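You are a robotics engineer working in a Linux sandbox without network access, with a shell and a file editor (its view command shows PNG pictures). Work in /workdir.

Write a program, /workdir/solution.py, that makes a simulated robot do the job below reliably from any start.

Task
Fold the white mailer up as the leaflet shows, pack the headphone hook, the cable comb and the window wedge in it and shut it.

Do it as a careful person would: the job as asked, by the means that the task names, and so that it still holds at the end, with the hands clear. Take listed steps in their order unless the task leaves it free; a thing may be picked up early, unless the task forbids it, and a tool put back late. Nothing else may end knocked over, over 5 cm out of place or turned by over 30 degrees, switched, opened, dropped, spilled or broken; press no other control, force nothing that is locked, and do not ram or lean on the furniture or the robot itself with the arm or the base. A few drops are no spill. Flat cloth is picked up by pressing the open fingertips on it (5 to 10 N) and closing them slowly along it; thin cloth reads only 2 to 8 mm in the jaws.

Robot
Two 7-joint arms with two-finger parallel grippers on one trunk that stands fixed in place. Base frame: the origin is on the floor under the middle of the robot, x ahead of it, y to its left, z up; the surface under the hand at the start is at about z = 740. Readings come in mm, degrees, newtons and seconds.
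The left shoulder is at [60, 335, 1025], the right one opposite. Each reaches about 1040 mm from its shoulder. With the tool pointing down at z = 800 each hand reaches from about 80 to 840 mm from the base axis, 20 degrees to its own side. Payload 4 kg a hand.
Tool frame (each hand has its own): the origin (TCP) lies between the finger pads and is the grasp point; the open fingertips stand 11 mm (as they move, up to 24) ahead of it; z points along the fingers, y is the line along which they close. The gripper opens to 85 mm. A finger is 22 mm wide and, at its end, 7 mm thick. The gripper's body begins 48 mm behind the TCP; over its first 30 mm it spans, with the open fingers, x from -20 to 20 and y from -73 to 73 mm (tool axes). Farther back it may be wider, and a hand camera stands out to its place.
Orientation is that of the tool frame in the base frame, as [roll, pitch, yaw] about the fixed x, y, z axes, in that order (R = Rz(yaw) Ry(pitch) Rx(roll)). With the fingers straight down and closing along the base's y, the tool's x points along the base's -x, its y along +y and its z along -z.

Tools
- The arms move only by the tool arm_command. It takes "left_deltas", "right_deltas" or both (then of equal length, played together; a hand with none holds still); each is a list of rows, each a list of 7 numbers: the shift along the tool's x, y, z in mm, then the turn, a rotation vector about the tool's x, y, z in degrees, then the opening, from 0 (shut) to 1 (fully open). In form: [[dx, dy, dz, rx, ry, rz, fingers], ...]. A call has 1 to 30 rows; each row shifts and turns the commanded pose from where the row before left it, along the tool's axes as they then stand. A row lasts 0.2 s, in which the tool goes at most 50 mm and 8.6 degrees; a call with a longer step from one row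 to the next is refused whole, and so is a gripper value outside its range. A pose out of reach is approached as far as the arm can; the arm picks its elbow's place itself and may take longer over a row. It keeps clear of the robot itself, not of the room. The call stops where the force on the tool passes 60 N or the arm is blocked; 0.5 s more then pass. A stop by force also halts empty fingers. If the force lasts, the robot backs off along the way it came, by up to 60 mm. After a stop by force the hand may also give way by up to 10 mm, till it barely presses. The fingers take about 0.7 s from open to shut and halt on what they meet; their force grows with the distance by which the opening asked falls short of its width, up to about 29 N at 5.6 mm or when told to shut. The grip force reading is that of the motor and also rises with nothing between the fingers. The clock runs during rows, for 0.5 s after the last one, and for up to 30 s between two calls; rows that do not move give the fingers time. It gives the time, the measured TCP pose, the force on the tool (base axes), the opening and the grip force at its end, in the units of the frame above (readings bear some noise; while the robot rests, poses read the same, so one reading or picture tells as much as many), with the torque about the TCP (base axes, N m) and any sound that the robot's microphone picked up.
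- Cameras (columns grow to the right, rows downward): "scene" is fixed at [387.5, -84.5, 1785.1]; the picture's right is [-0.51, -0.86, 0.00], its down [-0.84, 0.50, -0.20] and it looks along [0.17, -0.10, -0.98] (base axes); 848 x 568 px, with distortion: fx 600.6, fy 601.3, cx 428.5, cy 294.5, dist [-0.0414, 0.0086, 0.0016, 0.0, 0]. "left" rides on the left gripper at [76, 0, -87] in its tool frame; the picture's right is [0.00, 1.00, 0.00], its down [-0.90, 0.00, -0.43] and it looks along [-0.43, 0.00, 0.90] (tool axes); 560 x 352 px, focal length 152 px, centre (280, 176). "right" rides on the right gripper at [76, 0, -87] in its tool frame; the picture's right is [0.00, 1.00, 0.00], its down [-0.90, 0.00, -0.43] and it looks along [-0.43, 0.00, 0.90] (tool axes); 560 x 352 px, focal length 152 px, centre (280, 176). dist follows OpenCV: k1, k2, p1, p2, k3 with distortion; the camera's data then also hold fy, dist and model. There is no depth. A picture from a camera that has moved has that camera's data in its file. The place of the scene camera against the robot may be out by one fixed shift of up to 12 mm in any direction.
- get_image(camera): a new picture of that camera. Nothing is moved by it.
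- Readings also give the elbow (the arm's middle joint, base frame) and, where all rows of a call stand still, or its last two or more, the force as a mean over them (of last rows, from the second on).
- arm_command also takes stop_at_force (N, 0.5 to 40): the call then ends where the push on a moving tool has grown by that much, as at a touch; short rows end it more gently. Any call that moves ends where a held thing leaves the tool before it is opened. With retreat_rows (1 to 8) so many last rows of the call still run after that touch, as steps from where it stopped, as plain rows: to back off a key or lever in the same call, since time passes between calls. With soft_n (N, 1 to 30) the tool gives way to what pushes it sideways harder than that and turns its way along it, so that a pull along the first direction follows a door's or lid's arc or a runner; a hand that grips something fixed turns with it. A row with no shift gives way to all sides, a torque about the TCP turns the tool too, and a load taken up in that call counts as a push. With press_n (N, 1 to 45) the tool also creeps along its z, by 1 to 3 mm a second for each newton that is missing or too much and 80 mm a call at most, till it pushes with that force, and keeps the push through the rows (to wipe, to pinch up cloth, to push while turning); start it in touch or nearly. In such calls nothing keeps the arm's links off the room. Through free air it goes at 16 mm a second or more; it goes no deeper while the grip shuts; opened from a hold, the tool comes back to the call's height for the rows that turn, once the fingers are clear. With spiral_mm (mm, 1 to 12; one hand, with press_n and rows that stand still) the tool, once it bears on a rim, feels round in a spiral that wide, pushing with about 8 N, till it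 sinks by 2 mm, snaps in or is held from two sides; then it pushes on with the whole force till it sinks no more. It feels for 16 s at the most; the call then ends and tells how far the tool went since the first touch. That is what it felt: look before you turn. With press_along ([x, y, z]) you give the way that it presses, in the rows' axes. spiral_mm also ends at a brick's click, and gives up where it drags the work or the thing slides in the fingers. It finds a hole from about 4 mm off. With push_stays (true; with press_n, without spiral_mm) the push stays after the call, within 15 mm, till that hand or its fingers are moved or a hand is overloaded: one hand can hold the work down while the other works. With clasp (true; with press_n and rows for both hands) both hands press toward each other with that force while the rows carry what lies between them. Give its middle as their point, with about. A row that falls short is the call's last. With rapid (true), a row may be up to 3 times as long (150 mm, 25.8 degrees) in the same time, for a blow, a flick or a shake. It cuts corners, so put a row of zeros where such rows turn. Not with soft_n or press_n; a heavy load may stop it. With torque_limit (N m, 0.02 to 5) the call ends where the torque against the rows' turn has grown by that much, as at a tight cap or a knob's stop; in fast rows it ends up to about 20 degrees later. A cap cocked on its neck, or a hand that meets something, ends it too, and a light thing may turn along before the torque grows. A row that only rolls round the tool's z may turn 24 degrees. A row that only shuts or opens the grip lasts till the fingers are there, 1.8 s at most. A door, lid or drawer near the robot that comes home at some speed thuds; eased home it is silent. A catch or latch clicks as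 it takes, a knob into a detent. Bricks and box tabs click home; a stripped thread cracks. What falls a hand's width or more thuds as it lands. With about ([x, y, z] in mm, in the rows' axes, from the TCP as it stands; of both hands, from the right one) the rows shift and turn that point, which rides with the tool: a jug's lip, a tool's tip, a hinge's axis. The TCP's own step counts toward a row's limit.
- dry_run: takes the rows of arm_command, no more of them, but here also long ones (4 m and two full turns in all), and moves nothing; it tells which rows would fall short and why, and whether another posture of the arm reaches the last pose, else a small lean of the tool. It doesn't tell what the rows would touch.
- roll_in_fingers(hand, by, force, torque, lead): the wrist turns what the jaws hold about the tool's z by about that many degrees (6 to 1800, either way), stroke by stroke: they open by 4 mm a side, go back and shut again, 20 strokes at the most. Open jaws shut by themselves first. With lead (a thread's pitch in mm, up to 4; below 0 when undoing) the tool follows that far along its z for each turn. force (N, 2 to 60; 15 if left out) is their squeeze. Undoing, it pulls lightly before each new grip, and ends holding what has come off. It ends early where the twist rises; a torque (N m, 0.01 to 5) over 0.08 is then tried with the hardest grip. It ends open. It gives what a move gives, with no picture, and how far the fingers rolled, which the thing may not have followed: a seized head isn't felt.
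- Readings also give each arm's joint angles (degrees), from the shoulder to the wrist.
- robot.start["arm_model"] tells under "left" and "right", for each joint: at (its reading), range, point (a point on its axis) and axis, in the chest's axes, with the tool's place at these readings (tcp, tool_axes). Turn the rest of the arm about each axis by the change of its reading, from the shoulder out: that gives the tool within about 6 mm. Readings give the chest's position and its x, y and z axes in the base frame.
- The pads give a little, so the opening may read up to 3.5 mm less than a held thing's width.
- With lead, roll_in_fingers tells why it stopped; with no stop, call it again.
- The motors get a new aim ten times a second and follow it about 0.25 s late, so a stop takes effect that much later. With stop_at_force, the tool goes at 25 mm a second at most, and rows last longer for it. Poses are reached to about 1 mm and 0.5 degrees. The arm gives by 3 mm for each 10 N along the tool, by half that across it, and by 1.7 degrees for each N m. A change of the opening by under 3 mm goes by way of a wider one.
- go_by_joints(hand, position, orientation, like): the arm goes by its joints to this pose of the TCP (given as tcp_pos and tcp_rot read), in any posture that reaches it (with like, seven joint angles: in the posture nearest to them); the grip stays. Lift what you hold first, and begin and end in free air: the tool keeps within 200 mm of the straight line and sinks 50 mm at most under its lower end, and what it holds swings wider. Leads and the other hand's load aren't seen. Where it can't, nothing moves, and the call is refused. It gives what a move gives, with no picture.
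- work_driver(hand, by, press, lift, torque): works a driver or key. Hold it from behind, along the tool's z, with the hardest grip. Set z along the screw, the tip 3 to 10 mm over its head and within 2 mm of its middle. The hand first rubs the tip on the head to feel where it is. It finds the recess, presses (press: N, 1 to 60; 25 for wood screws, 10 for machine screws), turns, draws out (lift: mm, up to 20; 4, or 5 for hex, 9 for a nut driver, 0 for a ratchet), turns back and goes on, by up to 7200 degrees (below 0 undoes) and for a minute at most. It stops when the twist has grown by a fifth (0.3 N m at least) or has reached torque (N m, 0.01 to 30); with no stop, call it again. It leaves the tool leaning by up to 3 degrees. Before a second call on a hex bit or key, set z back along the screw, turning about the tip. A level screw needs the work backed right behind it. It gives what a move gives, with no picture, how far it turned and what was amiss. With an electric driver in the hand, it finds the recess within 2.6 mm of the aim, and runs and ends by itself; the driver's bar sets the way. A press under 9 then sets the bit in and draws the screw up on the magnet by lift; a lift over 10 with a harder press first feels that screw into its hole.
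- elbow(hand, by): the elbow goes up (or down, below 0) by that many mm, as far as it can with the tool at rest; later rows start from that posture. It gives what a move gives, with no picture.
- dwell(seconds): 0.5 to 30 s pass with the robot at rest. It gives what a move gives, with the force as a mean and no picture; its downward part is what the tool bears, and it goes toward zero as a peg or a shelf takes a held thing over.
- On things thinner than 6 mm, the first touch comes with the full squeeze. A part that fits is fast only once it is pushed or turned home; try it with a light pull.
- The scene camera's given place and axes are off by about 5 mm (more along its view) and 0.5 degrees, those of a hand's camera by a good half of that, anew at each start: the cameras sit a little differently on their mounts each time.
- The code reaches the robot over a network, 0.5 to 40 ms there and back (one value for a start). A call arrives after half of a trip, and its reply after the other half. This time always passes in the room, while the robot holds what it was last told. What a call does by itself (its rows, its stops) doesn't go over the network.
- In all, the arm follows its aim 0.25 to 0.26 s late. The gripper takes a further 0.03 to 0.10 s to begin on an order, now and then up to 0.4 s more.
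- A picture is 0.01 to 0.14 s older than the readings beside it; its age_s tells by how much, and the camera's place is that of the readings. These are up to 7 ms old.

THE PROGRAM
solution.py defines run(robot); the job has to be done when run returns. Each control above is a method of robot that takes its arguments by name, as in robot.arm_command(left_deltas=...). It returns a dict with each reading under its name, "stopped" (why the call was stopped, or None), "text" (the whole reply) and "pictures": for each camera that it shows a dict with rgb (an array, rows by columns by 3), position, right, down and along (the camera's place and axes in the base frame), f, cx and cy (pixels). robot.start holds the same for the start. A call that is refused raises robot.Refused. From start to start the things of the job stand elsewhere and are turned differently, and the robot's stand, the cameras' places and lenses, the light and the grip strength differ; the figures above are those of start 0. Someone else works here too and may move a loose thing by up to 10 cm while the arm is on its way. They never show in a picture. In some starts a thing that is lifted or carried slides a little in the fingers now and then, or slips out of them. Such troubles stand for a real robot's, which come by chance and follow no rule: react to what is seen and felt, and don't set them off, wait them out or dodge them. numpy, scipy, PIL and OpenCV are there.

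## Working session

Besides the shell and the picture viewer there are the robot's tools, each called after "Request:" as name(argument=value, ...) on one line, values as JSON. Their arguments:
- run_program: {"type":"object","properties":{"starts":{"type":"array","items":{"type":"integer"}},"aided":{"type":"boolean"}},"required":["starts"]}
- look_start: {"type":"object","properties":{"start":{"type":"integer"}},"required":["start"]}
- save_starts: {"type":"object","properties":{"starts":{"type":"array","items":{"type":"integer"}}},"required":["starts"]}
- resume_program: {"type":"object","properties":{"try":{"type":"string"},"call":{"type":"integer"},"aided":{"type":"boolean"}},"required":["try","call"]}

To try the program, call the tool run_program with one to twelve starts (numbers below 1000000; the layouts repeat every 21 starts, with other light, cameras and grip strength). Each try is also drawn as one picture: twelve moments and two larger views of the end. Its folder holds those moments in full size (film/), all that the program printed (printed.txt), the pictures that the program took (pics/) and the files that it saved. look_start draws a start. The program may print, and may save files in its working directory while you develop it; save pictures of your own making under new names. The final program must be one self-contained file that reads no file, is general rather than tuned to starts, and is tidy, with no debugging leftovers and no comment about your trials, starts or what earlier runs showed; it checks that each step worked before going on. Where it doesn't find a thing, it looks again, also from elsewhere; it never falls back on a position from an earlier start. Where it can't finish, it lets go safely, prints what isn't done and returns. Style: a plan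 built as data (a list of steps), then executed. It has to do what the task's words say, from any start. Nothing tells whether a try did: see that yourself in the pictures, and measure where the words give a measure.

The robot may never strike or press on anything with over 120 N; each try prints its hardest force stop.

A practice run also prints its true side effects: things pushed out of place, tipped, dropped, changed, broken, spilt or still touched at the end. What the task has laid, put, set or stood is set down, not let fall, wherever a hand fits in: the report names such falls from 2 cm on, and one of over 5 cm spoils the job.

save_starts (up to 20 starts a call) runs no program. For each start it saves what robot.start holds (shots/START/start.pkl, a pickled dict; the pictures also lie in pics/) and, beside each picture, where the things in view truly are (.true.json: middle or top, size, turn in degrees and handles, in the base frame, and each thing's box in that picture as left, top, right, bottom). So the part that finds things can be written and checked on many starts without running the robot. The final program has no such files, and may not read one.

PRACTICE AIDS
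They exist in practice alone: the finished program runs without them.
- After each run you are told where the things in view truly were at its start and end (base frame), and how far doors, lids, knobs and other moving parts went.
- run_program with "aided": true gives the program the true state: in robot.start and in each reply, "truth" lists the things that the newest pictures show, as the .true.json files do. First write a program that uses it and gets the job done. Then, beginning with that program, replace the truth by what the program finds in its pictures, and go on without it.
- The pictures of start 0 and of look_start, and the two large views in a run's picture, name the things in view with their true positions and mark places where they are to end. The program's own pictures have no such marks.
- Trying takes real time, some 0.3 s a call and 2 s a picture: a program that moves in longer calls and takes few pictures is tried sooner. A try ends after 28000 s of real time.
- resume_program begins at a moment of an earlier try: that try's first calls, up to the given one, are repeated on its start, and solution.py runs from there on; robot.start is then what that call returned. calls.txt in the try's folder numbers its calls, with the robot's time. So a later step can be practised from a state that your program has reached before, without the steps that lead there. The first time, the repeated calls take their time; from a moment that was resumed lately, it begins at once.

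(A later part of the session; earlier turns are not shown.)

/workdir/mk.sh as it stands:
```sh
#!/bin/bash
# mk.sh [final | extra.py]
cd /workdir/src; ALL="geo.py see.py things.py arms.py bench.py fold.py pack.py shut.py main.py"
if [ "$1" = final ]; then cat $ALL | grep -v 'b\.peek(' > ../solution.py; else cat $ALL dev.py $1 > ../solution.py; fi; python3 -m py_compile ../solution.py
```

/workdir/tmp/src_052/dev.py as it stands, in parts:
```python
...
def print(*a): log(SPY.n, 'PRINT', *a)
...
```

```bash
cd /workdir; sed -n 1010,1320p solution.py
```

```text
    b.travel({s: b.pose((s * 45, -25, 115), axes, 80), -s: ready(b, -s)})
    b.move({s: [b.pose((s * 45, 4, 95), axes, 80), b.pose((s * 45, 4, 16), axes, 80)]}, step=25, free=True)
    b.hold_down(s, 16)
    b.angles['front'] = min(b.angles['front'], 72)
    b.look({'back': 66})


def ear_pose(b, s, ear, angle, shift=(0, 0, 0)):
    height, turn, lean_u, lean_v = (np.interp(angle, EAR_SWEEPS[ear][0], row) for row in EAR_SWEEPS[ear][1:])
    axes = down(-V * cos(turn) - s * U * sin(turn), s * lean_u, lean_v)
    name, v = named(ear, s), (56.4 + height) * (1 if ear == 'back ear' else -1)
    tip = against({**b.angles, name: angle}, name, s * (90 + np.interp(angle, [0, 60], [42, 38])), v, axes)
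    return b.pose(tip + vec(*shift), axes)


def fold_ears(b, s, over=160):
    """Sweep both ears of one side far in, so that they spring back to about square."""
    make_room(b, 546)
    spread_walls(b, -s)
    ears = [(ear, back) for ear, back in (('back ear', 1), ('front ear', -1)) if b.angles[named(ear, s)] < 72]
    for ear, back in ears:
        first = min(0, b.angles[named(ear, s)])
        b.move({s: [ear_pose(b, s, ear, first, shift) for shift in
                    ((s * 75, back * 10, 60), (s * 30, back * 16, 5), (0, back * 14, 0))]}, free=True)
        b.move({s: [ear_pose(b, s, ear, a) for a in span(first, over, 12)]})
        b.robot.dwell(seconds=2)
        b.move({s: [ear_pose(b, s, ear, a) for a in span(over, 80, 20)]})
        b.move({s: [ear_pose(b, s, ear, 80, (s * 45, 0, 35))]}, free=True)
    b.move({s: [b.shifted(s, (s * 20, 0, 70))]}, free=True)
    b.move({-s: [b.shifted(-s, shift) for shift in (Z * 20, (-s * 10, -4, 85), (-s * 20, -35, 115))]}, free=True)
    b.travel({s: b.pose((s * 200, -50, 80), down(V - s * U / 2)), -s: ready(b, -s)})
    b.look({'front': (60, 84), **{named(ear, s): 89 for ear, _ in ears}})
    stand_back(b)


# ---------------------------------------------------------------- the side walls
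def side_angles(s, outer, bend=0.0):
    top = np.interp(bend, [0, 30, 90, 140, 180], [0, 15, 63, 50, 65])
    return {named('outer', s): outer, named('top', s): top, named('inner', s): bend - top}


def hold_front(b, s):
    """The hand grips the front wall and presses the mailer on the table by it."""
    grip_front(b, s)
    slide(b, max(b.origin[0], 535))
    b.move({s: [b.shifted(s, -Z * 5)]})


def hold_side(b, s):
    """The hand grips a finished side wall and keeps the lid back with its body."""
    axes = down(-V)
    b.travel({s: b.pose((s * 90.3, -20, 110), axes, 34), -s: ready(b, -s)})
    b.move({s: [b.pose((s * 90.3, -10, 76), axes, 34)]}, free=True)
    b.approach(s, [b.pose((s * 90.3, 0, 36), axes, 34)])
    b.move({s: [b.pose((s * 90.3, 29, 32), axes, gap) for gap in (30, 0, 0)]}, step=10)
    b.look()


def release_side(b, s):
    b.move({s: [b.shifted(s, gap=34), b.shifted(s, (0, -15, 15), 34), b.shifted(s, (0, -40, 65), 34)]}, free=True)


def pincer(b, s, inner_tip, lean, gap):
    """The open hand astride a side wall, given by the inner finger's tip."""
    return b.pose(inner_tip + s * gap / 2 * vec(cos(lean), 0, -s * sin(lean)), down(-V, s * lean, -6), gap)


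def astride(b, s, bend):
    """One finger bears on the inner wall, the other keeps the outer wall upright."""
    lean = np.interp(bend, [52, 90, 135, 172], [25, 22, 14, 0])
    tip = spot(side_angles(s, 90, bend), named('inner', s), s * 209, 2, -np.interp(bend, [52, 100], [3, 0]))
    return pincer(b, s, tip, lean, max(0, np.interp(bend, [52, 100], [116, 96]) - s * tip[0]) / cos(lean))


def under_side(b, s, outer, bend):
    """The shut fingers bear on the inner wall's outer face."""
    turn, lean, back = (np.interp(bend, [16, 52], ends) for ends in ([90, 0], [55, 25], [0, -6]))
    axes = down(-V * cos(turn) - s * U * sin(turn), s * lean, back)
    return b.pose(against(side_angles(s, outer, bend), named('inner', s), s * 206, 0, axes), axes)


def raise_side(b, s):
    """The shut fingers get under a side wall and push it upright. If it lies flat, the other hand tilts the mailer for that."""
    if b.angles[named('outer', s)] < 30:
        axes, pressing = down(-s * U, s * 55, 0), b.shifted(-s)
        b.travel({s: b.pose((s * 275, -28, 100), axes)})
        b.move({-s: [b.shifted(-s, Z * 5)]})
        b.move({-s: [carried(b, -s, rot(-s * V, 9 * f), (-s * 42, 0, 0), Z * f * (38 + 4 * b.attempt)) for f in (0.33, 0.67, 1)],
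                s: [b.pose((s * 270, -28, 55), axes), b.pose((s * 262, -28, 13), axes)]}, step=20)
        b.move({s: [b.pose((s * 204, -28, 14), axes)]}, step=20)
        b.move({-s: [pressing], s: [under_side(b, s, 16, 8)]}, step=8)
        b.move({s: [under_side(b, s, a, 14) for a in span(20, 90, 8)]})
    else:
        p, R, gap = under_side(b, s, 24, 0)
        b.travel({s: (p + b.axes @ vec(s * 70, 0, 25), R, gap)})
        b.move({s: [(p, R, gap)]}, free=True)
        b.move({s: [under_side(b, s, a, np.interp(a, [45, 65], [0, 14])) for a in span(32, 90, 8)]})
    b.angles.update({named('top', s): 7, named('inner', s): 7})
    b.look({named('outer', s): 90})
    b.check({named('outer', s): 70})


def lean_side(b, s):
    """Raise a side wall and leave it leaning, so that a finger gets under it later."""
    hold_front(b, -s)
    raise_side(b, s)
    b.move({s: [under_side(b, s, 70, 5), under_side(b, s, 40, 0)]})
    b.move({s: [b.shifted(s, (s * 45, 0, 10)), b.shifted(s, (s * 55, -50, 70)), ready(b, s)]}, free=True)
    release_front(b, -s)
    stand_back(b)
    b.angles.update(side_angles(s, 48))
    b.look({'front': (60, 84), named('outer', s): (0, 80)})


def bend_inner(b, s):
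    """From pushing the raised side wall, the hand opens astride it and bends the inner wall down."""
    b.move({s: [under_side(b, s, 90, a) for a in span(16, 52, 4)]})
    b.move({s: [astride(b, s, 52)] * 2}, step=8)
    b.move({s: [astride(b, s, a) for a in span(59, 140, 7)]})


def leave_inner(b, s):
    """Open the hand wide and let the bent side wall spring back."""
    b.move({s: [astride(b, s, 115), pincer(b, s, vec(s * 48, 0, 75), 20, 80), pincer(b, s, vec(s * 85, 0, 125), 25, 80)]}, step=12)
    b.move({s: [b.shifted(s, (s * 50, -20, 30)), ready(b, s)]}, free=True)
    b.angles.update(side_angles(s, 50, 100))
    b.look({named('outer', s): (20, 92), named('inner', s): (-50, 120)})


def roll_side(b, s):
    """The open hand pushes a side wall whose inner wall is already bent upright, and bends that down."""
    def pushing(outer):
        lean, gap = np.interp(outer, [45, 90], [55, 20]), np.interp(outer, [45, 90], [80, 56])
        tip = spot(side_angles(s, outer), named('outer', s), s * 135, 0, -1)
        return pincer(b, s, tip - s * gap * vec(cos(lean), 0, -s * sin(lean)), lean, gap)

    p, R, gap = pushing(45)
    b.travel({s: (p + b.axes @ vec(s * 60, 0, 40), R, gap)})
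    b.move({s: [(p + b.axes @ vec(s * 30, 0, 0), R, gap)]}, free=True)
    b.move({s: [pushing(a) for a in span(45, 90, 8)]}, step=15)
    b.move({s: [astride(b, s, a) for a in span(105, 140, 7)]})


def latch_side(b, s):
    """The fingers squeeze the doubled wall shut low down. Then the hand leans back and its palm presses the tabs home."""
    def on_wall(v, z, gap, lean_u=0, lean_v=-6):
        return b.pose((s * 90.3, v, z), down(-V, s * lean_u, lean_v), gap)

    b.move({s: [astride(b, s, 146), astride(b, s, 152), pincer(b, s, vec(s * 67, 2, 11), 0, 29)]}, step=6)
    b.move({s: [pincer(b, s, vec(s * 72, 2, 11), 0, 24), pincer(b, s, vec(s * 78, 2, 11), 0, 17)]}, step=4)
    for rocking in ((0, 0, 0), (-8, 0, 5, 0, 0), (-10, 0, 6, 0, 0)):
        b.move({s: [on_wall(2, 12, 0, lean) for lean in rocking]})
        if b.arms.gap(b.hands[s]) > 13.5:
            continue
        b.move({s: [on_wall(2, 12, 13), on_wall(8, 24, 13), on_wall(41, 22, 13, 0, -33)]}, step=8)
        b.move({s: [on_wall(41, 12, 13, 0, -33), on_wall(41, 12, 6, 0, -33)]}, step=5)
        for newtons in (24, 35, 41, 45):
            b.push(s, [b.shifted(s)] * 8, newtons, -Z, push_stays=True)
            if newtons > 30 and b.arms.clicks >= 2:
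                break
        b.move({s: [b.shifted(s, gap=30)] * 2})
        b.move({s: [b.pose((s * 90.3, 33, 30), down(-V, 0, -33), 30)]}, step=8, free=True)
        if b.arms.clicks >= 2:
            b.angles.update({named(panel, s): 90 for panel in ('outer', 'top', 'inner')})
            return release_side(b, s)
        b.move({s: [on_wall(2, 26, 30), on_wall(2, 12, 26)]}, step=8)
    leave_inner(b, s)
    raise Trouble('the tabs have not clicked')


def close_side(b, s):
    """Raise a side wall, roll its inner wall over the ears and latch it. The first one needs the back wall set upright midway."""
    first, outer = b.angles[named('top', -s)] < 60, named('outer', s)
    if b.angles[outer] < 75:
        b.arms.clicks = 0
    if b.arms.clicks >= 2:
        return
    (hold_front if first else hold_side)(b, -s)
    bent = b.angles[named('top', s)] + b.angles[named('inner', s)] > 70
    if not bent:
        raise_side(b, s)
        bend_inner(b, s)
        if first:
            b.robot.dwell(seconds=3)
            leave_inner(b, s)
    if first:
        right_back_wall(b)
    if first or bent:
        roll_side(b, s)
    latch_side(b, s)
    (release_front if first else release_side)(b, -s)
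    stand_back(b)
    b.angles['front'] = 88
    b.look({outer: (40, 92)})


# ---------------------------------------------------------------- packing
# name: point and width of the grip across it, and of the grip along it
GRIPS = {'headphone hook': (((6, 0), 40), ((0, 10), 70)),
         'cable comb': (((0, 0), 26), ((0, 0), 68)),
         'window wedge': (((-10, 0), 26), ((0, 0), 73))}
BERTHS = (41, -49, -7)
PLAIN_GRIPS = [(False, lean) for lean in (10, 0, 20)]
ALL_GRIPS = [(lengthwise, sign * lean) for lean in range(0, 50, 8) for lengthwise in (False, True) for sign in (1, -1)]
LOOKOUTS = [(480, 400), (640, 450), (620, 260), (420, 220)]


def find(b, name, cameras=CAMERAS):
    """Find a thing from where the hands are, else from other places. Returns the side of the hand that is to take it."""
    found = find_thing(b.views(cameras), name, WORK_PLACE)
    if found is None and cameras != CAMERAS:
        raise Trouble(f'the {name} is not under the hand')
    for x, y in LOOKOUTS:
        if found is None:
            b.travel({s: upright(b, s, (x, -s * y, TABLE + 190), 20) for s in b.hands})
            found = find_thing(b.views(), name, WORK_PLACE)
    if found is None:
        raise Trouble(f'the {name} is not found')
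    b.things[name] = found
    return 1 if found[0][1] < b.origin[1] else -1


def place_of(b, name):
    return (b.things[name][0] - b.origin) @ b.axes


def in_mailer(b, name):
    u, v, _ = place_of(b, name)
    return abs(u) < 80 and abs(v) < 50


def clear_of_mailer(b, pose):
    """The least distance between the hand and the mailer, once that stands with its lid up."""
    p, R, gap = pose
    balls = np.array([(0, s * y, z, r) for s in (1, -1) for y, z, r in ((gap / 2 + 26, -15, 15), (52, -55, 24))]
                     + [(0, 0, -90, 42), (0, 0, -170, 50), (80, 0, -95, 28), (45, 0, -170, 45)], float)
    at = (p + balls[:, :3] @ R.T - b.origin) @ b.axes
    blocks = (((-95, -58, 0), (95, 62, 66)), ((-136, 45, 66), (136, 70, 170)), ((-80, 40, 170), (80, 75, 230)))
    gaps = [(np.linalg.norm(at - np.clip(at, *block), axis=1) - balls[:, 3]).min() for block in blocks]
    return min(gaps) if b.angles['back'] > 10 else np.inf


def backed_off(pose, by, gap=None):
    p, R, old_gap = pose
    return p - R @ Z * by, R, old_gap if gap is None else gap


def comfortable(b, side, pose):
    """Whether the wrist can turn to this pose, reaches it with some room and keeps the hand off the mailer."""
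    p, R, _ = pose
    toward = (SHOULDERS[b.hands[side]] - p) * vec(1, 1, 0)
    heading = np.degrees(np.arctan2(-side * np.cross(toward, R[:, 0])[2], toward @ R[:, 0]))
    return (not -160 < heading < -22 and 330 < np.linalg.norm(wrist(b.hands[side], pose) + Z * 50) < 722
            and min(clear_of_mailer(b, pose), clear_of_mailer(b, backed_off(pose, 110))) > 4)


def grasp_pose(b, side, name, choices):
    """The first pose round the thing, of these (lengthwise, lean toward the camera), that is free and in reach."""
    (middle, axes), hand = b.things[name], b.hands[side]
    for lengthwise, lean in choices:
        point, width = GRIPS[name][lengthwise]
        if abs(axes[2, 2]) < 0.5 and not lengthwise:
            width = THICK
        tip = vec(*(middle + axes @ vec(*point, 0))[:2], TABLE + 3.5 + 11 * sin(abs(lean)))
        line = np.cross(Z, axes @ U) if lengthwise else axes @ U
        for camera in sorted((line, -line), key=lambda way: way @ (tip - SHOULDERS[hand])):
            R = rot(np.cross(Z, camera), lean) @ down(camera)
            pose = tip - R @ Z * tip_ahead(width), R, width
            if comfortable(b, side, pose) and b.arms.reaches(hand, b.arms.swing(hand, backed_off(pose, 110)) + [pose]):
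                return pose
    return None


def holding(b, side):
    return b.arms.gap(b.hands[side]) > 7


def carry(b, side, name, path, step):
    b.move({side: path}, step=step, laden=True)
    if not holding(b, side):
        raise Trouble(f'the {name} is not in the fingers')


def take(b, side, name, choices):
    """Go to a thing, look at it again from close by, grip it and lift it a little. Returns the pose of the grip."""
    first = grasp_pose(b, side, name, choices)
    if first is None:
        raise Trouble(f'the {name} is out of reach')
    wide = min(WIDEST, first[2] + 34)
    b.travel({side: backed_off(first, 110, wide)})
    b.move({side: [backed_off(first, 45, wide)]}, step=25, free=True)
    find(b, name, [b.hands[side]])
    pose = grasp_pose(b, side, name, choices)
    if pose is None or np.linalg.norm(pose[0] - first[0]) > 25 or np.linalg.norm(turn_between(pose[1], first[1])) > 0.5:
        raise Trouble(f'the {name} has moved')
    p, R, width = pose
    b.move({side: [backed_off(pose, 30, wide)]}, free=True)
    b.approach(side, [(p, R, wide)])
    b.move({side: [(p, R, width + 4), (p, R, 0.0), (p, R, 0.0)]})
    b.carrier = side
    carry(b, side, name, [(p + Z * 22, R, 0.0)], 12)
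    return pose


def set_down(b, side, pose):
    """Lower the held thing till it stands, open the fingers a little and draw them out."""
    p, R, _ = pose
    b.move({side: [(p - Z * 4, R, 0.0)]}, step=4, stop_at_force=3)
    b.move({side: [b.shifted(side, Z * 1, min(WIDEST, b.arms.gap(b.hands[side]) + 11))] * 2})
    b.carrier = None
    b.move({side: [backed_off(b.shifted(side), by) for by in (20, 110)]}, free=True)
```

```bash
cd /workdir; sed -n 1320,1700p solution.py
```

```text
    b.move({side: [backed_off(b.shifted(side), by) for by in (20, 110)]}, free=True)


def set_aside(b, side, name):
    """Lay a thing out of the way of the folding, where a plain grip reaches it."""
    hand = b.hands[side]
    p, R, width = take(b, side, name, ALL_GRIPS)
    others = [middle for other, (middle, _) in b.things.items() if other != name]

    def room(place):
        return min(120, np.linalg.norm(place - b.origin) - 210, *(np.linalg.norm(place - middle) for middle in others))

    places = [vec(x, -side * y, p[2]) for x in (560, 620, 680) for y in (390, 430, 470, 510)]
    square = np.degrees(np.arctan2(R[1, 0], -R[0, 0]))
    for place in sorted(places, key=lambda place: np.linalg.norm(place - p) / 10 - room(place)):
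        for turn in (square, square + 180, 0):
            goal = place, rot(Z, turn) @ R, 0.0
            path = b.arms.swing(hand, (place + Z * 22, *goal[1:]))
            if comfortable(b, side, goal) and b.arms.reaches(hand, path + [goal, backed_off(goal, 110)]):
                carry(b, side, name, path, 30)
                return set_down(b, side, goal)
    raise Trouble(f'there is no place for the {name}')


def clear_away(b, name):
    """A thing that lies where the blank or the hands will pass is laid aside."""
    side = find(b, name)
    if abs(b.things[name][0][1]) < 345 or grasp_pose(b, side, name, PLAIN_GRIPS) is None:
        b.travel({-side: parked(b, -side)})
        set_aside(b, side, name)
        find(b, name)
        if abs(b.things[name][0][1]) < 330:
            raise Trouble(f'the {name} is still in the way')


def draw_along(b, side, name, shift):
    """Press on the middle of a thing that lies too near a wall and draw it away from that, by this shift."""
    (u, v, _), way = place_of(b, name), unit(shift)
    u, v = u - 4 * way[0], max(v, -32) if in_mailer(b, name) else v - 10 * way[1]
    leaning = down(-V, 26 * way[0], min(26 * way[1], -v / 3, 0))
    b.travel({side: b.pose((side * 165, -25, 115), leaning)})
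    b.move({side: [b.pose((u, v, 115), leaning), b.pose((u, v, 75), leaning)]}, free=True)
    b.touch_down(side, 76)
    b.hold_down(side, 9)
    b.push(side, [b.shifted(side, shift)], 9, -Z, step=5)
    b.move({side: [b.shifted(side, Z * 6 - 2 * way), backed_off(b.shifted(side), 30), b.shifted(side, Z * 100 + 12 * way)]}, free=True)


def keep_off_walls(b, name):
    """Inside the mailer a thing must leave room for the wings and the tuck flap."""
    for _ in range(3):
        points = (corners(name, *b.things[name]).reshape(-1, 3) - b.origin) @ b.axes
        beyond = (points - np.clip(points, (-70, -47, -99), (70, 99, 99))) * vec(1, 1, 0)
        beyond = beyond.max(0) + beyond.min(0)
        if not beyond.any():
            return
        side = 1 if points[:, 0].mean() > 0 else -1
        press_wall(b, -side)
        draw_along(b, side, name, -beyond - 9 * np.sign(beyond))
        leave_wall(b, -side)
        stand_back(b)
        b.look()
        find(b, name)


def put_in(b, side, name):
    """Set a thing in a free berth of the mailer. Near a side wall the hand leans away from that."""
    p, R, width = take(b, side, name, PLAIN_GRIPS)
    taken = [place_of(b, other)[0] for other in b.things if in_mailer(b, other)]
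    u = max(BERTHS, key=lambda berth: min([34, *(abs(berth - other) for other in taken)]))
    lean, tilt = np.degrees(np.arccos(-R[2, 2])), -22 * np.sign(u) * (abs(u) > 20)
    along = (p + R @ Z * tip_ahead(width) - b.things[name][0]) @ unit(R[:, 0] * vec(1, 1, 0))
    goal = b.pose((u, lean / 3 - 4 - along, CARD + 3.5 + 11 * sin(lean) + (width / 2 + 2) * sin(abs(tilt))),
                  rot(V, tilt) @ down(-V, 0, -lean), width)

    def over(*shift):
        return goal[0] + b.axes @ vec(*shift), goal[1], 0.0

    carry(b, side, name, b.arms.swing(b.hands[side], (over(side * 230 - u, -25, 24)[0], b.axes @ down(-V, 0, -lean), 0.0)), 40)
    carry(b, side, name, [over(side * 165 - u, -25, 85), over(0, -25, 85), over(0, -4, 55), over(0, 0, 22)], 30)
    set_down(b, side, goal)


def pack(b, name):
    """Put a thing in the mailer. If no plain grip reaches it, it is first drawn clear of the mailer or laid elsewhere."""
    make_room(b)
    side = find(b, name)
    if not in_mailer(b, name):
        away = place_of(b, name) - np.clip(place_of(b, name), (-79, -49, -99), (79, 49, 99))
        if np.linalg.norm(away) < 115 and grasp_pose(b, side, name, ALL_GRIPS) is None:
            draw_along(b, side, name, unit(away) * 150 - away)
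            stand_back(b)
            find(b, name)
        if grasp_pose(b, side, name, PLAIN_GRIPS) is None:
            set_aside(b, side, name)
            find(b, name)
        put_in(b, side, name)
        stand_back(b)
        b.look()
        find(b, name)
    if not in_mailer(b, name):
        raise Trouble(f'the {name} is not in the mailer')
    keep_off_walls(b, name)


# ---------------------------------------------------------------- shutting
def press_wall(b, s):
    """The shut fingers, leaning clear of the lid's way, press on a side wall's top."""
    axes = down(-V, s * 39, -8)
    b.travel({s: b.pose((s * 135, -15, 110), axes), -s: ready(b, -s)})
    b.move({s: [b.pose((s * 94, -5, 80), axes), b.pose((s * 87, -5, 72), axes)]}, step=20, free=True)
    b.hold_down(s, 22, 0)
    if b.tip(s)[2] < 56:
        raise Trouble('the fingers have slid off the side wall')
    b.look()


def leave_wall(b, s):
    b.move({s: [b.shifted(s, (s * 5, 0, 14)), b.shifted(s, (s * 60, -15, 40)), ready(b, s)]}, free=True)


def on_tuck(b, s, lid, tuck, gap=0.0, off=0.0):
    """The fingers round the tuck flap's corner, from the side."""
    angles = {**b.angles, 'lid': lid, 'tuck': tuck}
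    x, z = vec(s * sin(25), -cos(25), 0), vec(-s * cos(25), -sin(25), 0)
    axes = placements(angles)['tuck'][0] @ np.stack([x, np.cross(z, x), z], 1)
    return b.pose(spot(angles, 'tuck', s * 54, 257, CARD / 2) - axes @ Z * off, axes, gap)


def fold_tuck(b, s, over=114):
    """Grip the tuck flap and roll it forward about its crease."""
    make_room(b)
    press_wall(b, -s)
    lid, first = b.angles['lid'], max(0, b.angles['tuck'])
    b.travel({s: on_tuck(b, s, lid, first, 56, 110)})
    b.arms.lift_elbow(b.hands[s], 1280)
    b.move({s: [on_tuck(b, s, lid, first, 56)]}, step=25, free=True)
    b.move({s: [on_tuck(b, s, lid, first, gap) for gap in (25, 0, 0)]})
    b.move({s: [on_tuck(b, s, lid - np.interp(a, [50, over], [0, 11]), a) for a in span(first, over, 8)]})
    b.robot.dwell(seconds=2)
    b.move({s: [on_tuck(b, s, lid - np.interp(a, [62, over], [0, 11]), a) for a in span(over, 62, 8)]})
    b.move({s: [on_tuck(b, s, lid, 62, 30), on_tuck(b, s, lid, 62, 30), on_tuck(b, s, lid, 62, 30, 110)]}, free=True)
    leave_wall(b, -s)
    stand_back(b)
    b.look({'tuck': 60})


def wing_pose(b, s, angle, giving, shift=(0, 0, 0)):
    """The shut fingers on the wing's outer face. The lid gives way: forward at first, backward at last."""
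    axes, angles = down(-V, s * 50, np.interp(angle, [0, 90, 170], [12, -12, -42])), {**b.angles, named('wing', s): angle}
    if giving:
        angles.update(back=np.interp(angle, [70, 150], [91, 87]), lid=np.interp(angle, [50, 160], [17, 0]))
    return b.pose(against(angles, named('wing', s), s * 123, 178, axes) + vec(*shift), axes)


def fold_wing(b, s, over=170):
    """Sweep a wing of the lid far in, so that it springs back to a little more than square."""
    make_room(b)
    press_wall(b, -s)
    first = min(0, b.angles[named('wing', s)])
    b.travel({s: wing_pose(b, s, first, False, (s * 75, 22, 20))})
    b.move({s: [wing_pose(b, s, first, False, (0, 22, 0))]}, free=True)
    b.move({s: [wing_pose(b, s, a, a > 0) for a in span(first + 12, over, 12)]})
    b.robot.dwell(seconds=3)
    b.move({s: [wing_pose(b, s, a, True) for a in span(over, 85, 20)] + [wing_pose(b, s, 85, True, (s * 50, -10, 10)), ready(b, s)]},
           free=True)
    leave_wall(b, -s)
    b.look({named('wing', s): 99})


def on_lid(b, s, lid, back, gap=80, lean=0, tuck=None, shift=(0, 0, 0)):
    """The open hand over the lid's edge: its far fingertip bears on the lid, so far `back` from the tuck flap.
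    With an angle for that flap, the near fingertip bears on it."""
    angles = {'back': 91, 'lid': lid, 'tuck': tuck or 0}
    far = spot(angles, 'lid', s * 28, 228.7 - back)
    if tuck:
        across = far - spot(angles, 'tuck', s * 28, 268)
        gap, lean = np.linalg.norm(across), np.degrees(np.arctan2(across[2], across[1]))
    return b.pose(far - gap / 2 * vec(0, cos(lean), sin(lean)) + vec(*shift), down(-s * U, 0, -lean), gap)


def shut_lid(b, s):
    """One finger brings the lid down while the other bends the tuck flap in behind the front wall."""
    press_wall(b, -s)
    lid = min(45, b.angles['lid'] + b.angles['back'] - 91)
    b.travel({s: on_lid(b, s, lid, 22, 84, 8, shift=(s * 60, 8, 80))})
    b.move({s: [on_lid(b, s, lid, 22, 84, 8, shift=shift) for shift in ((0, 8, 70), (0, 10, 0))]}, step=25, free=True)
    b.move({s: [on_lid(b, s, a, np.interp(a, [20, 51], [22, 15]), 84, np.interp(a, [20, 51], [8, -3])) for a in span(lid, 51, 5)]})
    b.move({s: [on_lid(b, s, 51, 15, gap, -3) for gap in (70, 54)]})
    b.move({s: [on_lid(b, s, 51, np.interp(a, [55, 118], [15, 36]), tuck=a) for a in span(55, 118, 5)]})
    b.move({s: [on_lid(b, s, a, 36, tuck=118) for a in span(51, 66, 3)]})
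    leave_wall(b, -s)
    b.move({s: [on_lid(b, s, a, 36, gap, lean) for a, gap, lean in ((66, 46, 28), (67, 54, 18), (68, 62, 10))]})
    b.move({s: [on_lid(b, s, a, 36, 62, np.interp(a, [68, 80], [10, 3])) for a in span(70, 90.5, 3)]})
    b.robot.dwell(seconds=5)
    b.move({s: [b.shifted(s, shift) for shift in (Z * 4, Z * 10, Z * 20, (s * 30, -10, 90))] + [ready(b, s)]}, free=True)
    b.travel({side: b.pose((side * 175, 50, 35), down(-V, side * 50)) for side in b.hands})
    b.angles.update(back=90, tuck=90)
    b.look({'lid': 90})
    stand_back(b)


# ---------------------------------------------------------------- the plan
TRIES, TRIES_WITH_THINGS = 4, 10
# What is to be done, the function that does it with its arguments, and the least angles that it must leave the creases at.
PLAN = [
    ('find the mailer', find_mailer, (), {}),
    *((f'find the {name}', find, (name,), {}) for name in GRIPS),
    *((f'get the {name} out of the way', clear_away, (name,), {}) for name in GRIPS),
    ('turn the blank to face the robot', turn_blank, (), {}),
    ('fold the front wall up', fold_front, (), {'front': 60}),
    ('fold the back wall up', fold_back, (), {'back': 66}),
    ('fold the right ears in', fold_ears, (1,), {'front ear R': 72, 'back ear R': 72}),
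    ('fold the left ears in', fold_ears, (-1,), {'front ear L': 72, 'back ear L': 72}),
    ('raise the left wall', lean_side, (-1,), {'outer L': 32}),
    ('raise the right wall and roll it in', close_side, (1,), {'outer R': 80, 'inner R': 60}),
    ('roll the left wall in', close_side, (-1,), {'outer L': 80, 'inner L': 60}),
    *((f'pack the {name}', pack, (name,), {}) for name in GRIPS),
    ('fold the tuck flap', fold_tuck, (1,), {'tuck': 40}),
    ('fold the right wing', fold_wing, (1,), {'wing R': 80}),
    ('fold the left wing', fold_wing, (-1,), {'wing L': 80}),
    ('shut the lid', shut_lid, (-1,), {'lid': 82}),
]


def clear_hands(b):
    """Set down and let go of whatever is held, draw both hands out and stand back."""
    def lower():
        if b.carrier and holding(b, b.carrier):
            b.move({b.carrier: [b.shifted(b.carrier, -Z * max(1, b.tip(b.carrier)[2] - 3))]}, step=5, stop_at_force=3)

    def draw_out():
        b.move({side: [backed_off(b.shifted(side), 3, min(WIDEST, b.arms.gap(hand) + 30))] * 4 for side, hand in b.hands.items()})
        b.move({side: [backed_off(b.shifted(side), 90 * (b.tip(side)[2] < 250))] for side in b.hands}, step=20, free=True)

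    def rise():
        b.move({side: [b.shifted(side, Z * max(1, 130 - b.tip(side)[2]))] for side in b.hands}, free=True)

    for hand in HANDS:
        b.arms.take_over(hand, pressing=False)
    for action in (lower, draw_out, rise, lambda: stand_back(b)):
        try:
            action()
        except (Trouble, b.robot.Refused) as trouble:
            print('clearing the hands:', trouble)
    b.carrier = None


def carry_out(b, title, action, arguments, least):
    """Try a step till it is seen to have worked. Returns whether it has."""
    for b.attempt in range(TRIES_WITH_THINGS if action in (clear_away, pack) else TRIES):
        try:
            if b.attempt and action is not find_mailer:
                b.look({name: (-60 if 'wing' in name else -10, 104) for name in least})
            action(b, *arguments)
            b.check(least)
            return True
        except (Trouble, b.robot.Refused) as trouble:
            print(f'{title}: {trouble}')
            clear_hands(b)
    return False


def run(robot):
    bench = Bench(robot)
    for done, step in enumerate(PLAN):
        if not carry_out(bench, *step):
            print('Not done:', '; '.join(title for title, *_ in PLAN[done:]))
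            return
    print('The mailer is folded, packed and shut.')
```

```bash
cd /workdir; cat src/dev.py; cat st.sh; ./mk.sh; grep -c peek solution.py; python3 -c "
for s in (101,102,103,104,105,109,110,112,113,114,115,118): print(s, s%21, end='; ')"
```

```text
# ---------------------------------------------------------------- development hooks
import time, pickle, json, traceback, sys, builtins
np.set_printoptions(precision=1, suppress=True, linewidth=200)
TRUE = {'front wall': 'front', 'back wall': 'back', 'lid': 'lid', 'tuck flap': 'tuck'}
for _s in ('left', 'right'):
    for _a, _b in (('front ear', 'front ear'), ('back ear', 'back ear'), ('outer wall', 'outer'), ('wall top', 'top'), ('inner wall', 'inner'), ('lid wing', 'wing')):
        TRUE[f'{_s} {_a}'] = f'{_b} {_s[0].upper()}'
def short(n): return ''.join(w[0] for w in n.split()) if ' ' in n else n[0].upper()
def log(*a): open('log.txt', 'a').write(' '.join(map(str, a)) + '\n')
def print(*a): log(SPY.n, 'PRINT', *a)
def caller(skip):
    f = sys._getframe(2)
    while f.f_code.co_name in skip and f.f_back: f = f.f_back
    return f.f_code.co_name
class Spy:
    def __init__(s, robot):
        s.r = robot; s.start = robot.start; s.n = 0; s.th = {}; s.fresh = set(); s.b = None; s.Refused = robot.Refused; s.t0 = time.time(); s.pics = {}
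    def see(s, r):
        t = r.get('truth') or []
        if isinstance(t, dict): t = t.get('things', t)
        for x in t: s.th[x['name']] = x; s.fresh.add(x['name'])
    def __getattr__(s, name):
        def call(**kw):
            s.n += 1; r = getattr(s.r, name)(**kw)
            if name == 'dry_run':
                if 'every row' not in r['text']: log(s.n, 'DRY', r['text'][:120])
            elif name == 'get_image': s.see(r); s.pics.update(r['pictures'])
            else:
                s.fresh = set(); s.pics = {}
                b = s.b; old = b.arms.reply; b.arms.reply = r
                o = f"{s.n} {caller(('call', 'move', 'push', 'travel', '<dictcomp>', 'hold_down', 'touch_down', 'approach'))[:12]} t={r['time_s']:.0f}"
                for side, h in b.hands.items():
                    if h + '_deltas' in kw or name != 'arm_command':
                        o += f" |{'+' if side > 0 else '-'} {b.tip(side)} e{b.axes.T @ (b.arms.measured(h)[0] - b.arms.aim[h][0])} F{b.force(side)} g{b.arms.gap(h):.0f}"
                b.arms.reply = old
                extra = [l for l in r['text'].split('\n') if not l.startswith(('left_', 'right_', 'time_s', 'chest', 'left joints', 'right joints', 'stops so far'))]
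                log(' '.join(o.split()), *[e[:18] if e.startswith('stopped in row') and 'as much' in e else e for e in extra])
            return r
        return call
def dump(b, label, **more):
    s = SPY
    pickle.dump(dict(pics=s.pics, label=label, truth={k: s.th[k] for k in s.fresh}, fit=(b.eyes.mounts, b.state()), reply={k: v for k, v in b.arms.reply.items() if k.startswith(('left_', 'right_'))}, **more), open(f'look{s.n:03d}.pkl', 'wb'))
def true_angles(): return {v: SPY.th['white mailer ' + k]['now'] for k, v in TRUE.items() if 'white mailer ' + k in SPY.fresh}
def true_place(b):
    if 'white mailer' not in SPY.fresh: return ''
    m = SPY.th['white mailer']; d = b.state()[:3] - vec(*m['centre'][:2], m['yaw']); d[2] = (d[2] + 180) % 360 - 180
    return f"err{d} z{m['centre'][2]:.0f} tilt{m['tilt']}"
_look, _follow, _find, _fit_blank, _carry = Bench.look, Eyes.follow, find, fit_blank, carry_out
def follow(e, views, expected, limits):
    st = _follow(e, views, expected, limits); SPY.last = dict(expected=expected, limits=limits, q=e.quality(views, st)); return st
def look(b, changes=()):
    label = caller(())
    try: return _look(b, changes)
    finally:
        t = true_angles(); items = []
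        for n, a in b.angles.items():
            if n in t and abs(t[n] - a) > 4: items.append(f'{short(n)}={a:.0f}/{t[n]:.0f}')
            elif abs(a) > 3 and (n in SPY.last['limits'] or not ('ear' in n or abs(a - 90) < 4)): items.append(f'{short(n)}={a:.0f}' + ('' if n in t or not t else '?'))
        log(SPY.n, 'LOOK', label, *items, '|', b.state()[:3], f"q{SPY.last['q']:.2f}", true_place(b), f'({time.time() - SPY.t0:.0f}s)'); dump(b, label, **SPY.last)
def peek(b, label):
    if not PEEK or 'truth' not in SPY.start: return
    for c in HANDS: SPY.get_image(camera=c)
    log(SPY.n, 'PEEK', label, *[f'{short(n)}={a:.0f}' for n, a in true_angles().items() if abs(a) > 3 and not ('ear' in n and abs(a - 89) < 4)], '|', true_place(b)); dump(b, label)
def find(b, name, cameras=CAMERAS):
    try: return _find(b, name, cameras)
    finally:
        m, ax = b.things.get(name, (np.zeros(3), np.eye(3))); yaw = np.degrees(np.arctan2(ax[1, 0], ax[0, 0])); t = SPY.th.get(name)
        log(SPY.n, 'FIND', name, m, f'{yaw:.0f} up{ax[2, 2]:.0f}', f"true {t['centre']} {t['yaw']} {t['tilt']}" if name in SPY.fresh else ''); dump(b, 'find ' + name)
def fit_blank(b, views, least, search=()):
    _fit_blank(b, views, least, search); log(SPY.n, 'CAL', b.state()[:3], f'q{b.eyes.quality(views, b.state()):.2f}', true_place(b))
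def carry_out(b, title, *a):
    log(SPY.n, 'STEP', title); pickle.dump((b.state(), b.eyes.mounts, b.things), open(f'step{SPY.n:03d}.pkl', 'wb')); return _carry(b, title, *a)
Bench.look, Bench.peek, Eyes.follow, PEEK, RESUME = look, peek, follow, True, None
PLAN = [(t, find if f is _find else f, a, l) for t, f, a, l in PLAN]
def run(robot):
    global SPY
    SPY = Spy(robot); b = SPY.b = Bench(SPY); first = 0
    try:
        if RESUME:
            SPY.n, first, state, mounts, things = RESUME; b.believe(np.array(state)); b.eyes.mounts = {k: np.array(v) for k, v in mounts.items()}
            b.things = {k: tuple(map(np.array, v)) for k, v in things.items()}
        for step in PLAN[first:]:
            if not carry_out(b, *step): return log(SPY.n, 'FAILED', step[0])
        log(SPY.n, 'DONE')
    except Exception: log(SPY.n, 'Error', traceback.format_exc()[-900:])
#!/bin/bash
for d in runs/$1_*; do echo "== ${d#runs/}"; grep -E "PRINT|FAILED|DONE|Error" $d/log.txt | sed 's/ PRINT//' | cut -c1-${2:-130}; done
16
101 17; 102 18; 103 19; 104 20; 105 0; 109 4; 110 5; 112 7; 113 8; 114 9; 115 10; 118 13; 
```

Request:
run_program(starts=[101,102,103,104,109,110,113,114,115,118])

```text
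start 101: the program ran to its end; ended at 633 s after 457 calls; force stops 0; side effects: none; picture: runs/053_start101/film.png
truly, at the start (base frame, mm): white mailer middle [576.0, -19.0, 741.0], turned -107.0 degrees; headphone hook middle [632.0, -395.0, 748.0], turned -97.0 degrees; white mailer inside top [580.0, -20.0, 743.0], turned -107.0 degrees; cable comb middle [601.0, 286.0, 748.0], turned 123.0 degrees; window wedge middle [856.0, -304.0, 748.0], turned 117.0 degrees; white mailer left front ear middle [526.0, 116.0, 741.0], turned to -0.0 degrees (shut 90.0, open 0.0); white mailer left wall top middle [622.0, 134.0, 741.0], turned to 0.0 degrees (shut 90.0, open 0.0); white mailer left inner wall middle [632.0, 167.0, 741.0], turned to 0.0 degrees (shut 90.0, open 0.0); white mailer left outer wall middle [612.0, 101.0, 741.0], turned to -0.0 degrees (shut 90.0, open 0.0); white mailer front wall middle [492.0, 6.0, 741.0], turned to 0.0 degrees (shut 90.0, open 0.0); white mailer right inner wall middle [521.0, -205.0, 741.0], turned to 0.0 degrees (shut 90.0, open 0.0); white mailer left back ear middle [692.0, 66.0, 741.0], turned to 0.0 degrees (shut 90.0, open 0.0); white mailer right wall top middle [530.0, -172.0, 741.0], turned to 0.0 degrees (shut 90.0, open 0.0); white mailer right outer wall middle [540.0, -138.0, 741.0], turned to -0.0 degrees (shut 90.0, open 0.0); white mailer right front ear middle [460.0, -104.0, 741.0], turned to -0.0 degrees (shut 90.0, open 0.0); white mailer back wall middle [661.0, -44.0, 741.0], turned to -0.0 degrees (shut 90.0, open 0.0)
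truly, at the end (base frame, mm): white mailer middle [571.0, -10.0, 741.0], turned -88.0 degrees; white mailer right wall top middle [573.0, -100.0, 804.0], turned to 90.8 degrees (shut 90.0, open 0.0); white mailer left wall top middle [568.0, 80.0, 804.0], turned to 92.7 degrees (shut 90.0, open 0.0); white mailer right outer wall middle [573.0, -103.0, 773.0], turned to 89.6 degrees (shut 90.0, open 0.0); white mailer left outer wall middle [568.0, 84.0, 773.0], turned to 89.6 degrees (shut 90.0, open 0.0); white mailer right inner wall middle [573.0, -96.0, 773.0], turned to 88.5 degrees (shut 90.0, open 0.0); white mailer left inner wall middle [568.0, 76.0, 773.0], turned to 86.7 degrees (shut 90.0, open 0.0); white mailer right lid wing middle [575.0, -90.0, 779.0], turned to 95.3 degrees (shut 90.0, open 0.0); white mailer lid middle [572.0, -10.0, 802.0], turned to 92.6 degrees (shut 90.0, open 0.0); white mailer front wall middle [513.0, -12.0, 773.0], turned to 88.5 degrees (shut 90.0, open 0.0); white mailer tuck flap middle [517.0, -12.0, 772.0], turned to 86.8 degrees (shut 90.0, open 0.0); white mailer back wall middle [627.0, -8.0, 773.0], turned to 89.8 degrees (shut 90.0, open 0.0)
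truly, parts that move: white mailer left front ear turns from 90 (shut) to 0 (open) degrees: -0 at the start, -1.4 to 163.9 on the way, 89.5 at the end; white mailer left wall top turns from 90 (shut) to 0 (open) degrees: 0 at the start, -1.2 to 99.1 on the way, 92.7 at the end; white mailer left inner wall turns from 90 (shut) to 0 (open) degrees: 0 at the start, 0 to 109.2 on the way, 86.7 at the end; white mailer left outer wall turns from 90 (shut) to 0 (open) degrees: -0 at the start, -0.1 to 90.4 on the way, 89.6 at the end; white mailer front wall turns from 90 (shut) to 0 (open) degrees: 0 at the start, 0 to 135.1 on the way, 88.5 at the end; white mailer right inner wall turns from 90 (shut) to 0 (open) degrees: 0 at the start, 0 to 121.6 on the way, 88.5 at the end; white mailer left back ear turns from 90 (shut) to 0 (open) degrees: 0 at the start, -31.6 to 159.3 on the way, 89.5 at the end; white mailer right wall top turns from 90 (shut) to 0 (open) degrees: 0 at the start, 0 to 93.9 on the way, 90.8 at the end

start 102: the program ran to its end; ended at 651 s after 477 calls; force stops 0; side effects: none; picture: runs/053_start102/film.png
truly, at the start (base frame, mm): white mailer middle [492.0, 4.0, 741.0], turned -85.0 degrees; headphone hook middle [601.0, -299.0, 748.0], turned 107.0 degrees; white mailer inside top [496.0, 4.0, 743.0], turned -85.0 degrees; cable comb middle [636.0, 273.0, 748.0], turned -154.0 degrees; window wedge middle [779.0, -191.0, 748.0], turned -167.0 degrees; white mailer left inner wall middle [475.0, 197.0, 741.0], turned to 0.0 degrees (shut 90.0, open 0.0); white mailer left wall top middle [478.0, 163.0, 741.0], turned to 0.0 degrees (shut 90.0, open 0.0); white mailer right inner wall middle [509.0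, -189.0, 741.0], turned to 0.0 degrees (shut 90.0, open 0.0); white mailer left outer wall middle [481.0, 128.0, 741.0], turned to -0.0 degrees (shut 90.0, open 0.0); white mailer right wall top middle [506.0, -155.0, 741.0], turned to 0.0 degrees (shut 90.0, open 0.0); white mailer left back ear middle [568.0, 126.0, 741.0], turned to 0.0 degrees (shut 90.0, open 0.0); white mailer right outer wall middle [503.0, -121.0, 741.0], turned to -0.0 degrees (shut 90.0, open 0.0); white mailer right front ear middle [415.0, -118.0, 741.0], turned to -0.0 degrees (shut 90.0, open 0.0); white mailer left front ear middle [395.0, 111.0, 741.0], turned to -0.0 degrees (shut 90.0, open 0.0); white mailer right back ear middle [588.0, -103.0, 741.0], turned to 0.0 degrees (shut 90.0, open 0.0); white mailer left lid wing middle [657.0, 124.0, 741.0], turned to 0.0 degrees (shut 90.0, open 0.0)
truly, at the end (base frame, mm): white mailer middle [564.0, 11.0, 741.0], turned -87.0 degrees; white mailer left wall top middle [559.0, 102.0, 805.0], turned to 90.4 degrees (shut 90.0, open 0.0); white mailer right wall top middle [570.0, -79.0, 805.0], turned to 89.6 degrees (shut 90.0, open 0.0); white mailer left outer wall middle [559.0, 105.0, 773.0], turned to 89.6 degrees (shut 90.0, open 0.0); white mailer right outer wall middle [570.0, -82.0, 773.0], turned to 89.6 degrees (shut 90.0, open 0.0); white mailer left inner wall middle [560.0, 98.0, 773.0], turned to 89.0 degrees (shut 90.0, open 0.0); white mailer left lid wing middle [562.0, 90.0, 780.0], turned to 98.1 degrees (shut 90.0, open 0.0); white mailer right inner wall middle [569.0, -75.0, 774.0], turned to 89.7 degrees (shut 90.0, open 0.0); white mailer right lid wing middle [571.0, -67.0, 780.0], turned to 98.3 degrees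 (shut 90.0, open 0.0); white mailer lid middle [566.0, 12.0, 803.0], turned to 91.5 degrees (shut 90.0, open 0.0); white mailer tuck flap middle [511.0, 9.0, 773.0], turned to 88.0 degrees (shut 90.0, open 0.0); white mailer front wall middle [507.0, 8.0, 773.0], turned to 88.1 degrees (shut 90.0, open 0.0); white mailer back wall middle [621.0, 15.0, 773.0], turned to 90.1 degrees (shut 90.0, open 0.0)
truly, parts that move: white mailer left inner wall turns from 90 (shut) to 0 (open) degrees: 0 at the start, 0 to 109.4 on the way, 89 at the end; white mailer left wall top turns from 90 (shut) to 0 (open) degrees: 0 at the start, -1.3 to 92.3 on the way, 90.4 at the end; white mailer right inner wall turns from 90 (shut) to 0 (open) degrees: 0 at the start, 0 to 121.2 on the way, 89.7 at the end; white mailer left outer wall turns from 90 (shut) to 0 (open) degrees: -0 at the start, -0 to 90.4 on the way, 89.6 at the end; white mailer right wall top turns from 90 (shut) to 0 (open) degrees: 0 at the start, 0 to 90.8 on the way, 89.6 at the end; white mailer left back ear turns from 90 (shut) to 0 (open) degrees: 0 at the start, -32.4 to 158.1 on the way, 89.5 at the end; white mailer right outer wall turns from 90 (shut) to 0 (open) degrees: -0 at the start, -0.1 to 90.5 on the way, 89.6 at the end; white mailer right front ear turns from 90 (shut) to 0 (open) degrees: -0 at the start, -5.1 to 157.5 on the way, 89.5 at the end

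start 103: the program ran to its end; ended at 660 s after 483 calls; force stops 0; side effects: none; picture: runs/053_start103/film.png
truly, at the start (base frame, mm): white mailer middle [447.0, 56.0, 741.0], turned -86.0 degrees; headphone hook middle [611.0, -168.0, 748.0], turned -150.0 degrees; white mailer inside top [451.0, 57.0, 743.0], turned -86.0 degrees; cable comb middle [625.0, 294.0, 748.0], turned 46.0 degrees; window wedge middle [744.0, -267.0, 748.0], turned -122.0 degrees; white mailer left back ear middle [526.0, 177.0, 741.0], turned to 0.0 degrees (shut 90.0, open 0.0); white mailer left outer wall middle [438.0, 181.0, 741.0], turned to -0.0 degrees (shut 90.0, open 0.0); white mailer right inner wall middle [461.0, -137.0, 741.0], turned to 0.0 degrees (shut 90.0, open 0.0); white mailer left wall top middle [436.0, 216.0, 741.0], turned to 0.0 degrees (shut 90.0, open 0.0); white mailer right wall top middle [458.0, -103.0, 741.0], turned to 0.0 degrees (shut 90.0, open 0.0); white mailer left inner wall middle [434.0, 250.0, 741.0], turned to 0.0 degrees (shut 90.0, open 0.0); white mailer left lid wing middle [614.0, 173.0, 741.0], turned to 0.0 degrees (shut 90.0, open 0.0); white mailer right outer wall middle [456.0, -68.0, 741.0], turned to -0.0 degrees (shut 90.0, open 0.0); white mailer right front ear middle [369.0, -64.0, 741.0], turned to -0.0 degrees (shut 90.0, open 0.0); white mailer back wall middle [535.0, 62.0, 741.0], turned to -0.0 degrees (shut 90.0, open 0.0); white mailer left front ear middle [353.0, 165.0, 741.0], turned to -0.0 degrees (shut 90.0, open 0.0)
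truly, at the end (base frame, mm): white mailer middle [575.0, -4.0, 741.0], turned -86.0 degrees; white mailer left wall top middle [568.0, 86.0, 804.0], turned to 92.9 degrees (shut 90.0, open 0.0); white mailer right wall top middle [582.0, -94.0, 804.0], turned to 90.8 degrees (shut 90.0, open 0.0); white mailer left outer wall middle [568.0, 89.0, 773.0], turned to 89.6 degrees (shut 90.0, open 0.0); white mailer left inner wall middle [569.0, 82.0, 773.0], turned to 86.4 degrees (shut 90.0, open 0.0); white mailer right outer wall middle [582.0, -98.0, 773.0], turned to 89.6 degrees (shut 90.0, open 0.0); white mailer right inner wall middle [582.0, -90.0, 773.0], turned to 88.5 degrees (shut 90.0, open 0.0); white mailer right lid wing middle [582.0, -84.0, 779.0], turned to 95.6 degrees (shut 90.0, open 0.0); white mailer lid middle [575.0, -4.0, 802.0], turned to 91.2 degrees (shut 90.0, open 0.0); white mailer front wall middle [518.0, -9.0, 773.0], turned to 87.8 degrees (shut 90.0, open 0.0); white mailer tuck flap middle [521.0, -9.0, 772.0], turned to 88.4 degrees (shut 90.0, open 0.0); white mailer back wall middle [631.0, 0.0, 773.0], turned to 91.2 degrees (shut 90.0, open 0.0)
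truly, parts that move: white mailer left back ear turns from 90 (shut) to 0 (open) degrees: 0 at the start, -38.8 to 155.8 on the way, 89.5 at the end; white mailer left outer wall turns from 90 (shut) to 0 (open) degrees: -0 at the start, -0 to 90.4 on the way, 89.6 at the end; white mailer right inner wall turns from 90 (shut) to 0 (open) degrees: 0 at the start, 0 to 122.1 on the way, 88.5 at the end; white mailer left wall top turns from 90 (shut) to 0 (open) degrees: 0 at the start, -1.3 to 98.6 on the way, 92.9 at the end; white mailer right wall top turns from 90 (shut) to 0 (open) degrees: 0 at the start, 0 to 92.9 on the way, 90.8 at the end; white mailer left inner wall turns from 90 (shut) to 0 (open) degrees: 0 at the start, 0 to 108.9 on the way, 86.4 at the end; white mailer left lid wing turns from 90 (shut) to 0 (open) degrees: 0 at the start, 0 to 165.3 on the way, 94.4 at the end; white mailer right outer wall turns from 90 (shut) to 0 (open) degrees: -0 at the start, -0 to 90.4 on the way, 89.6 at the end

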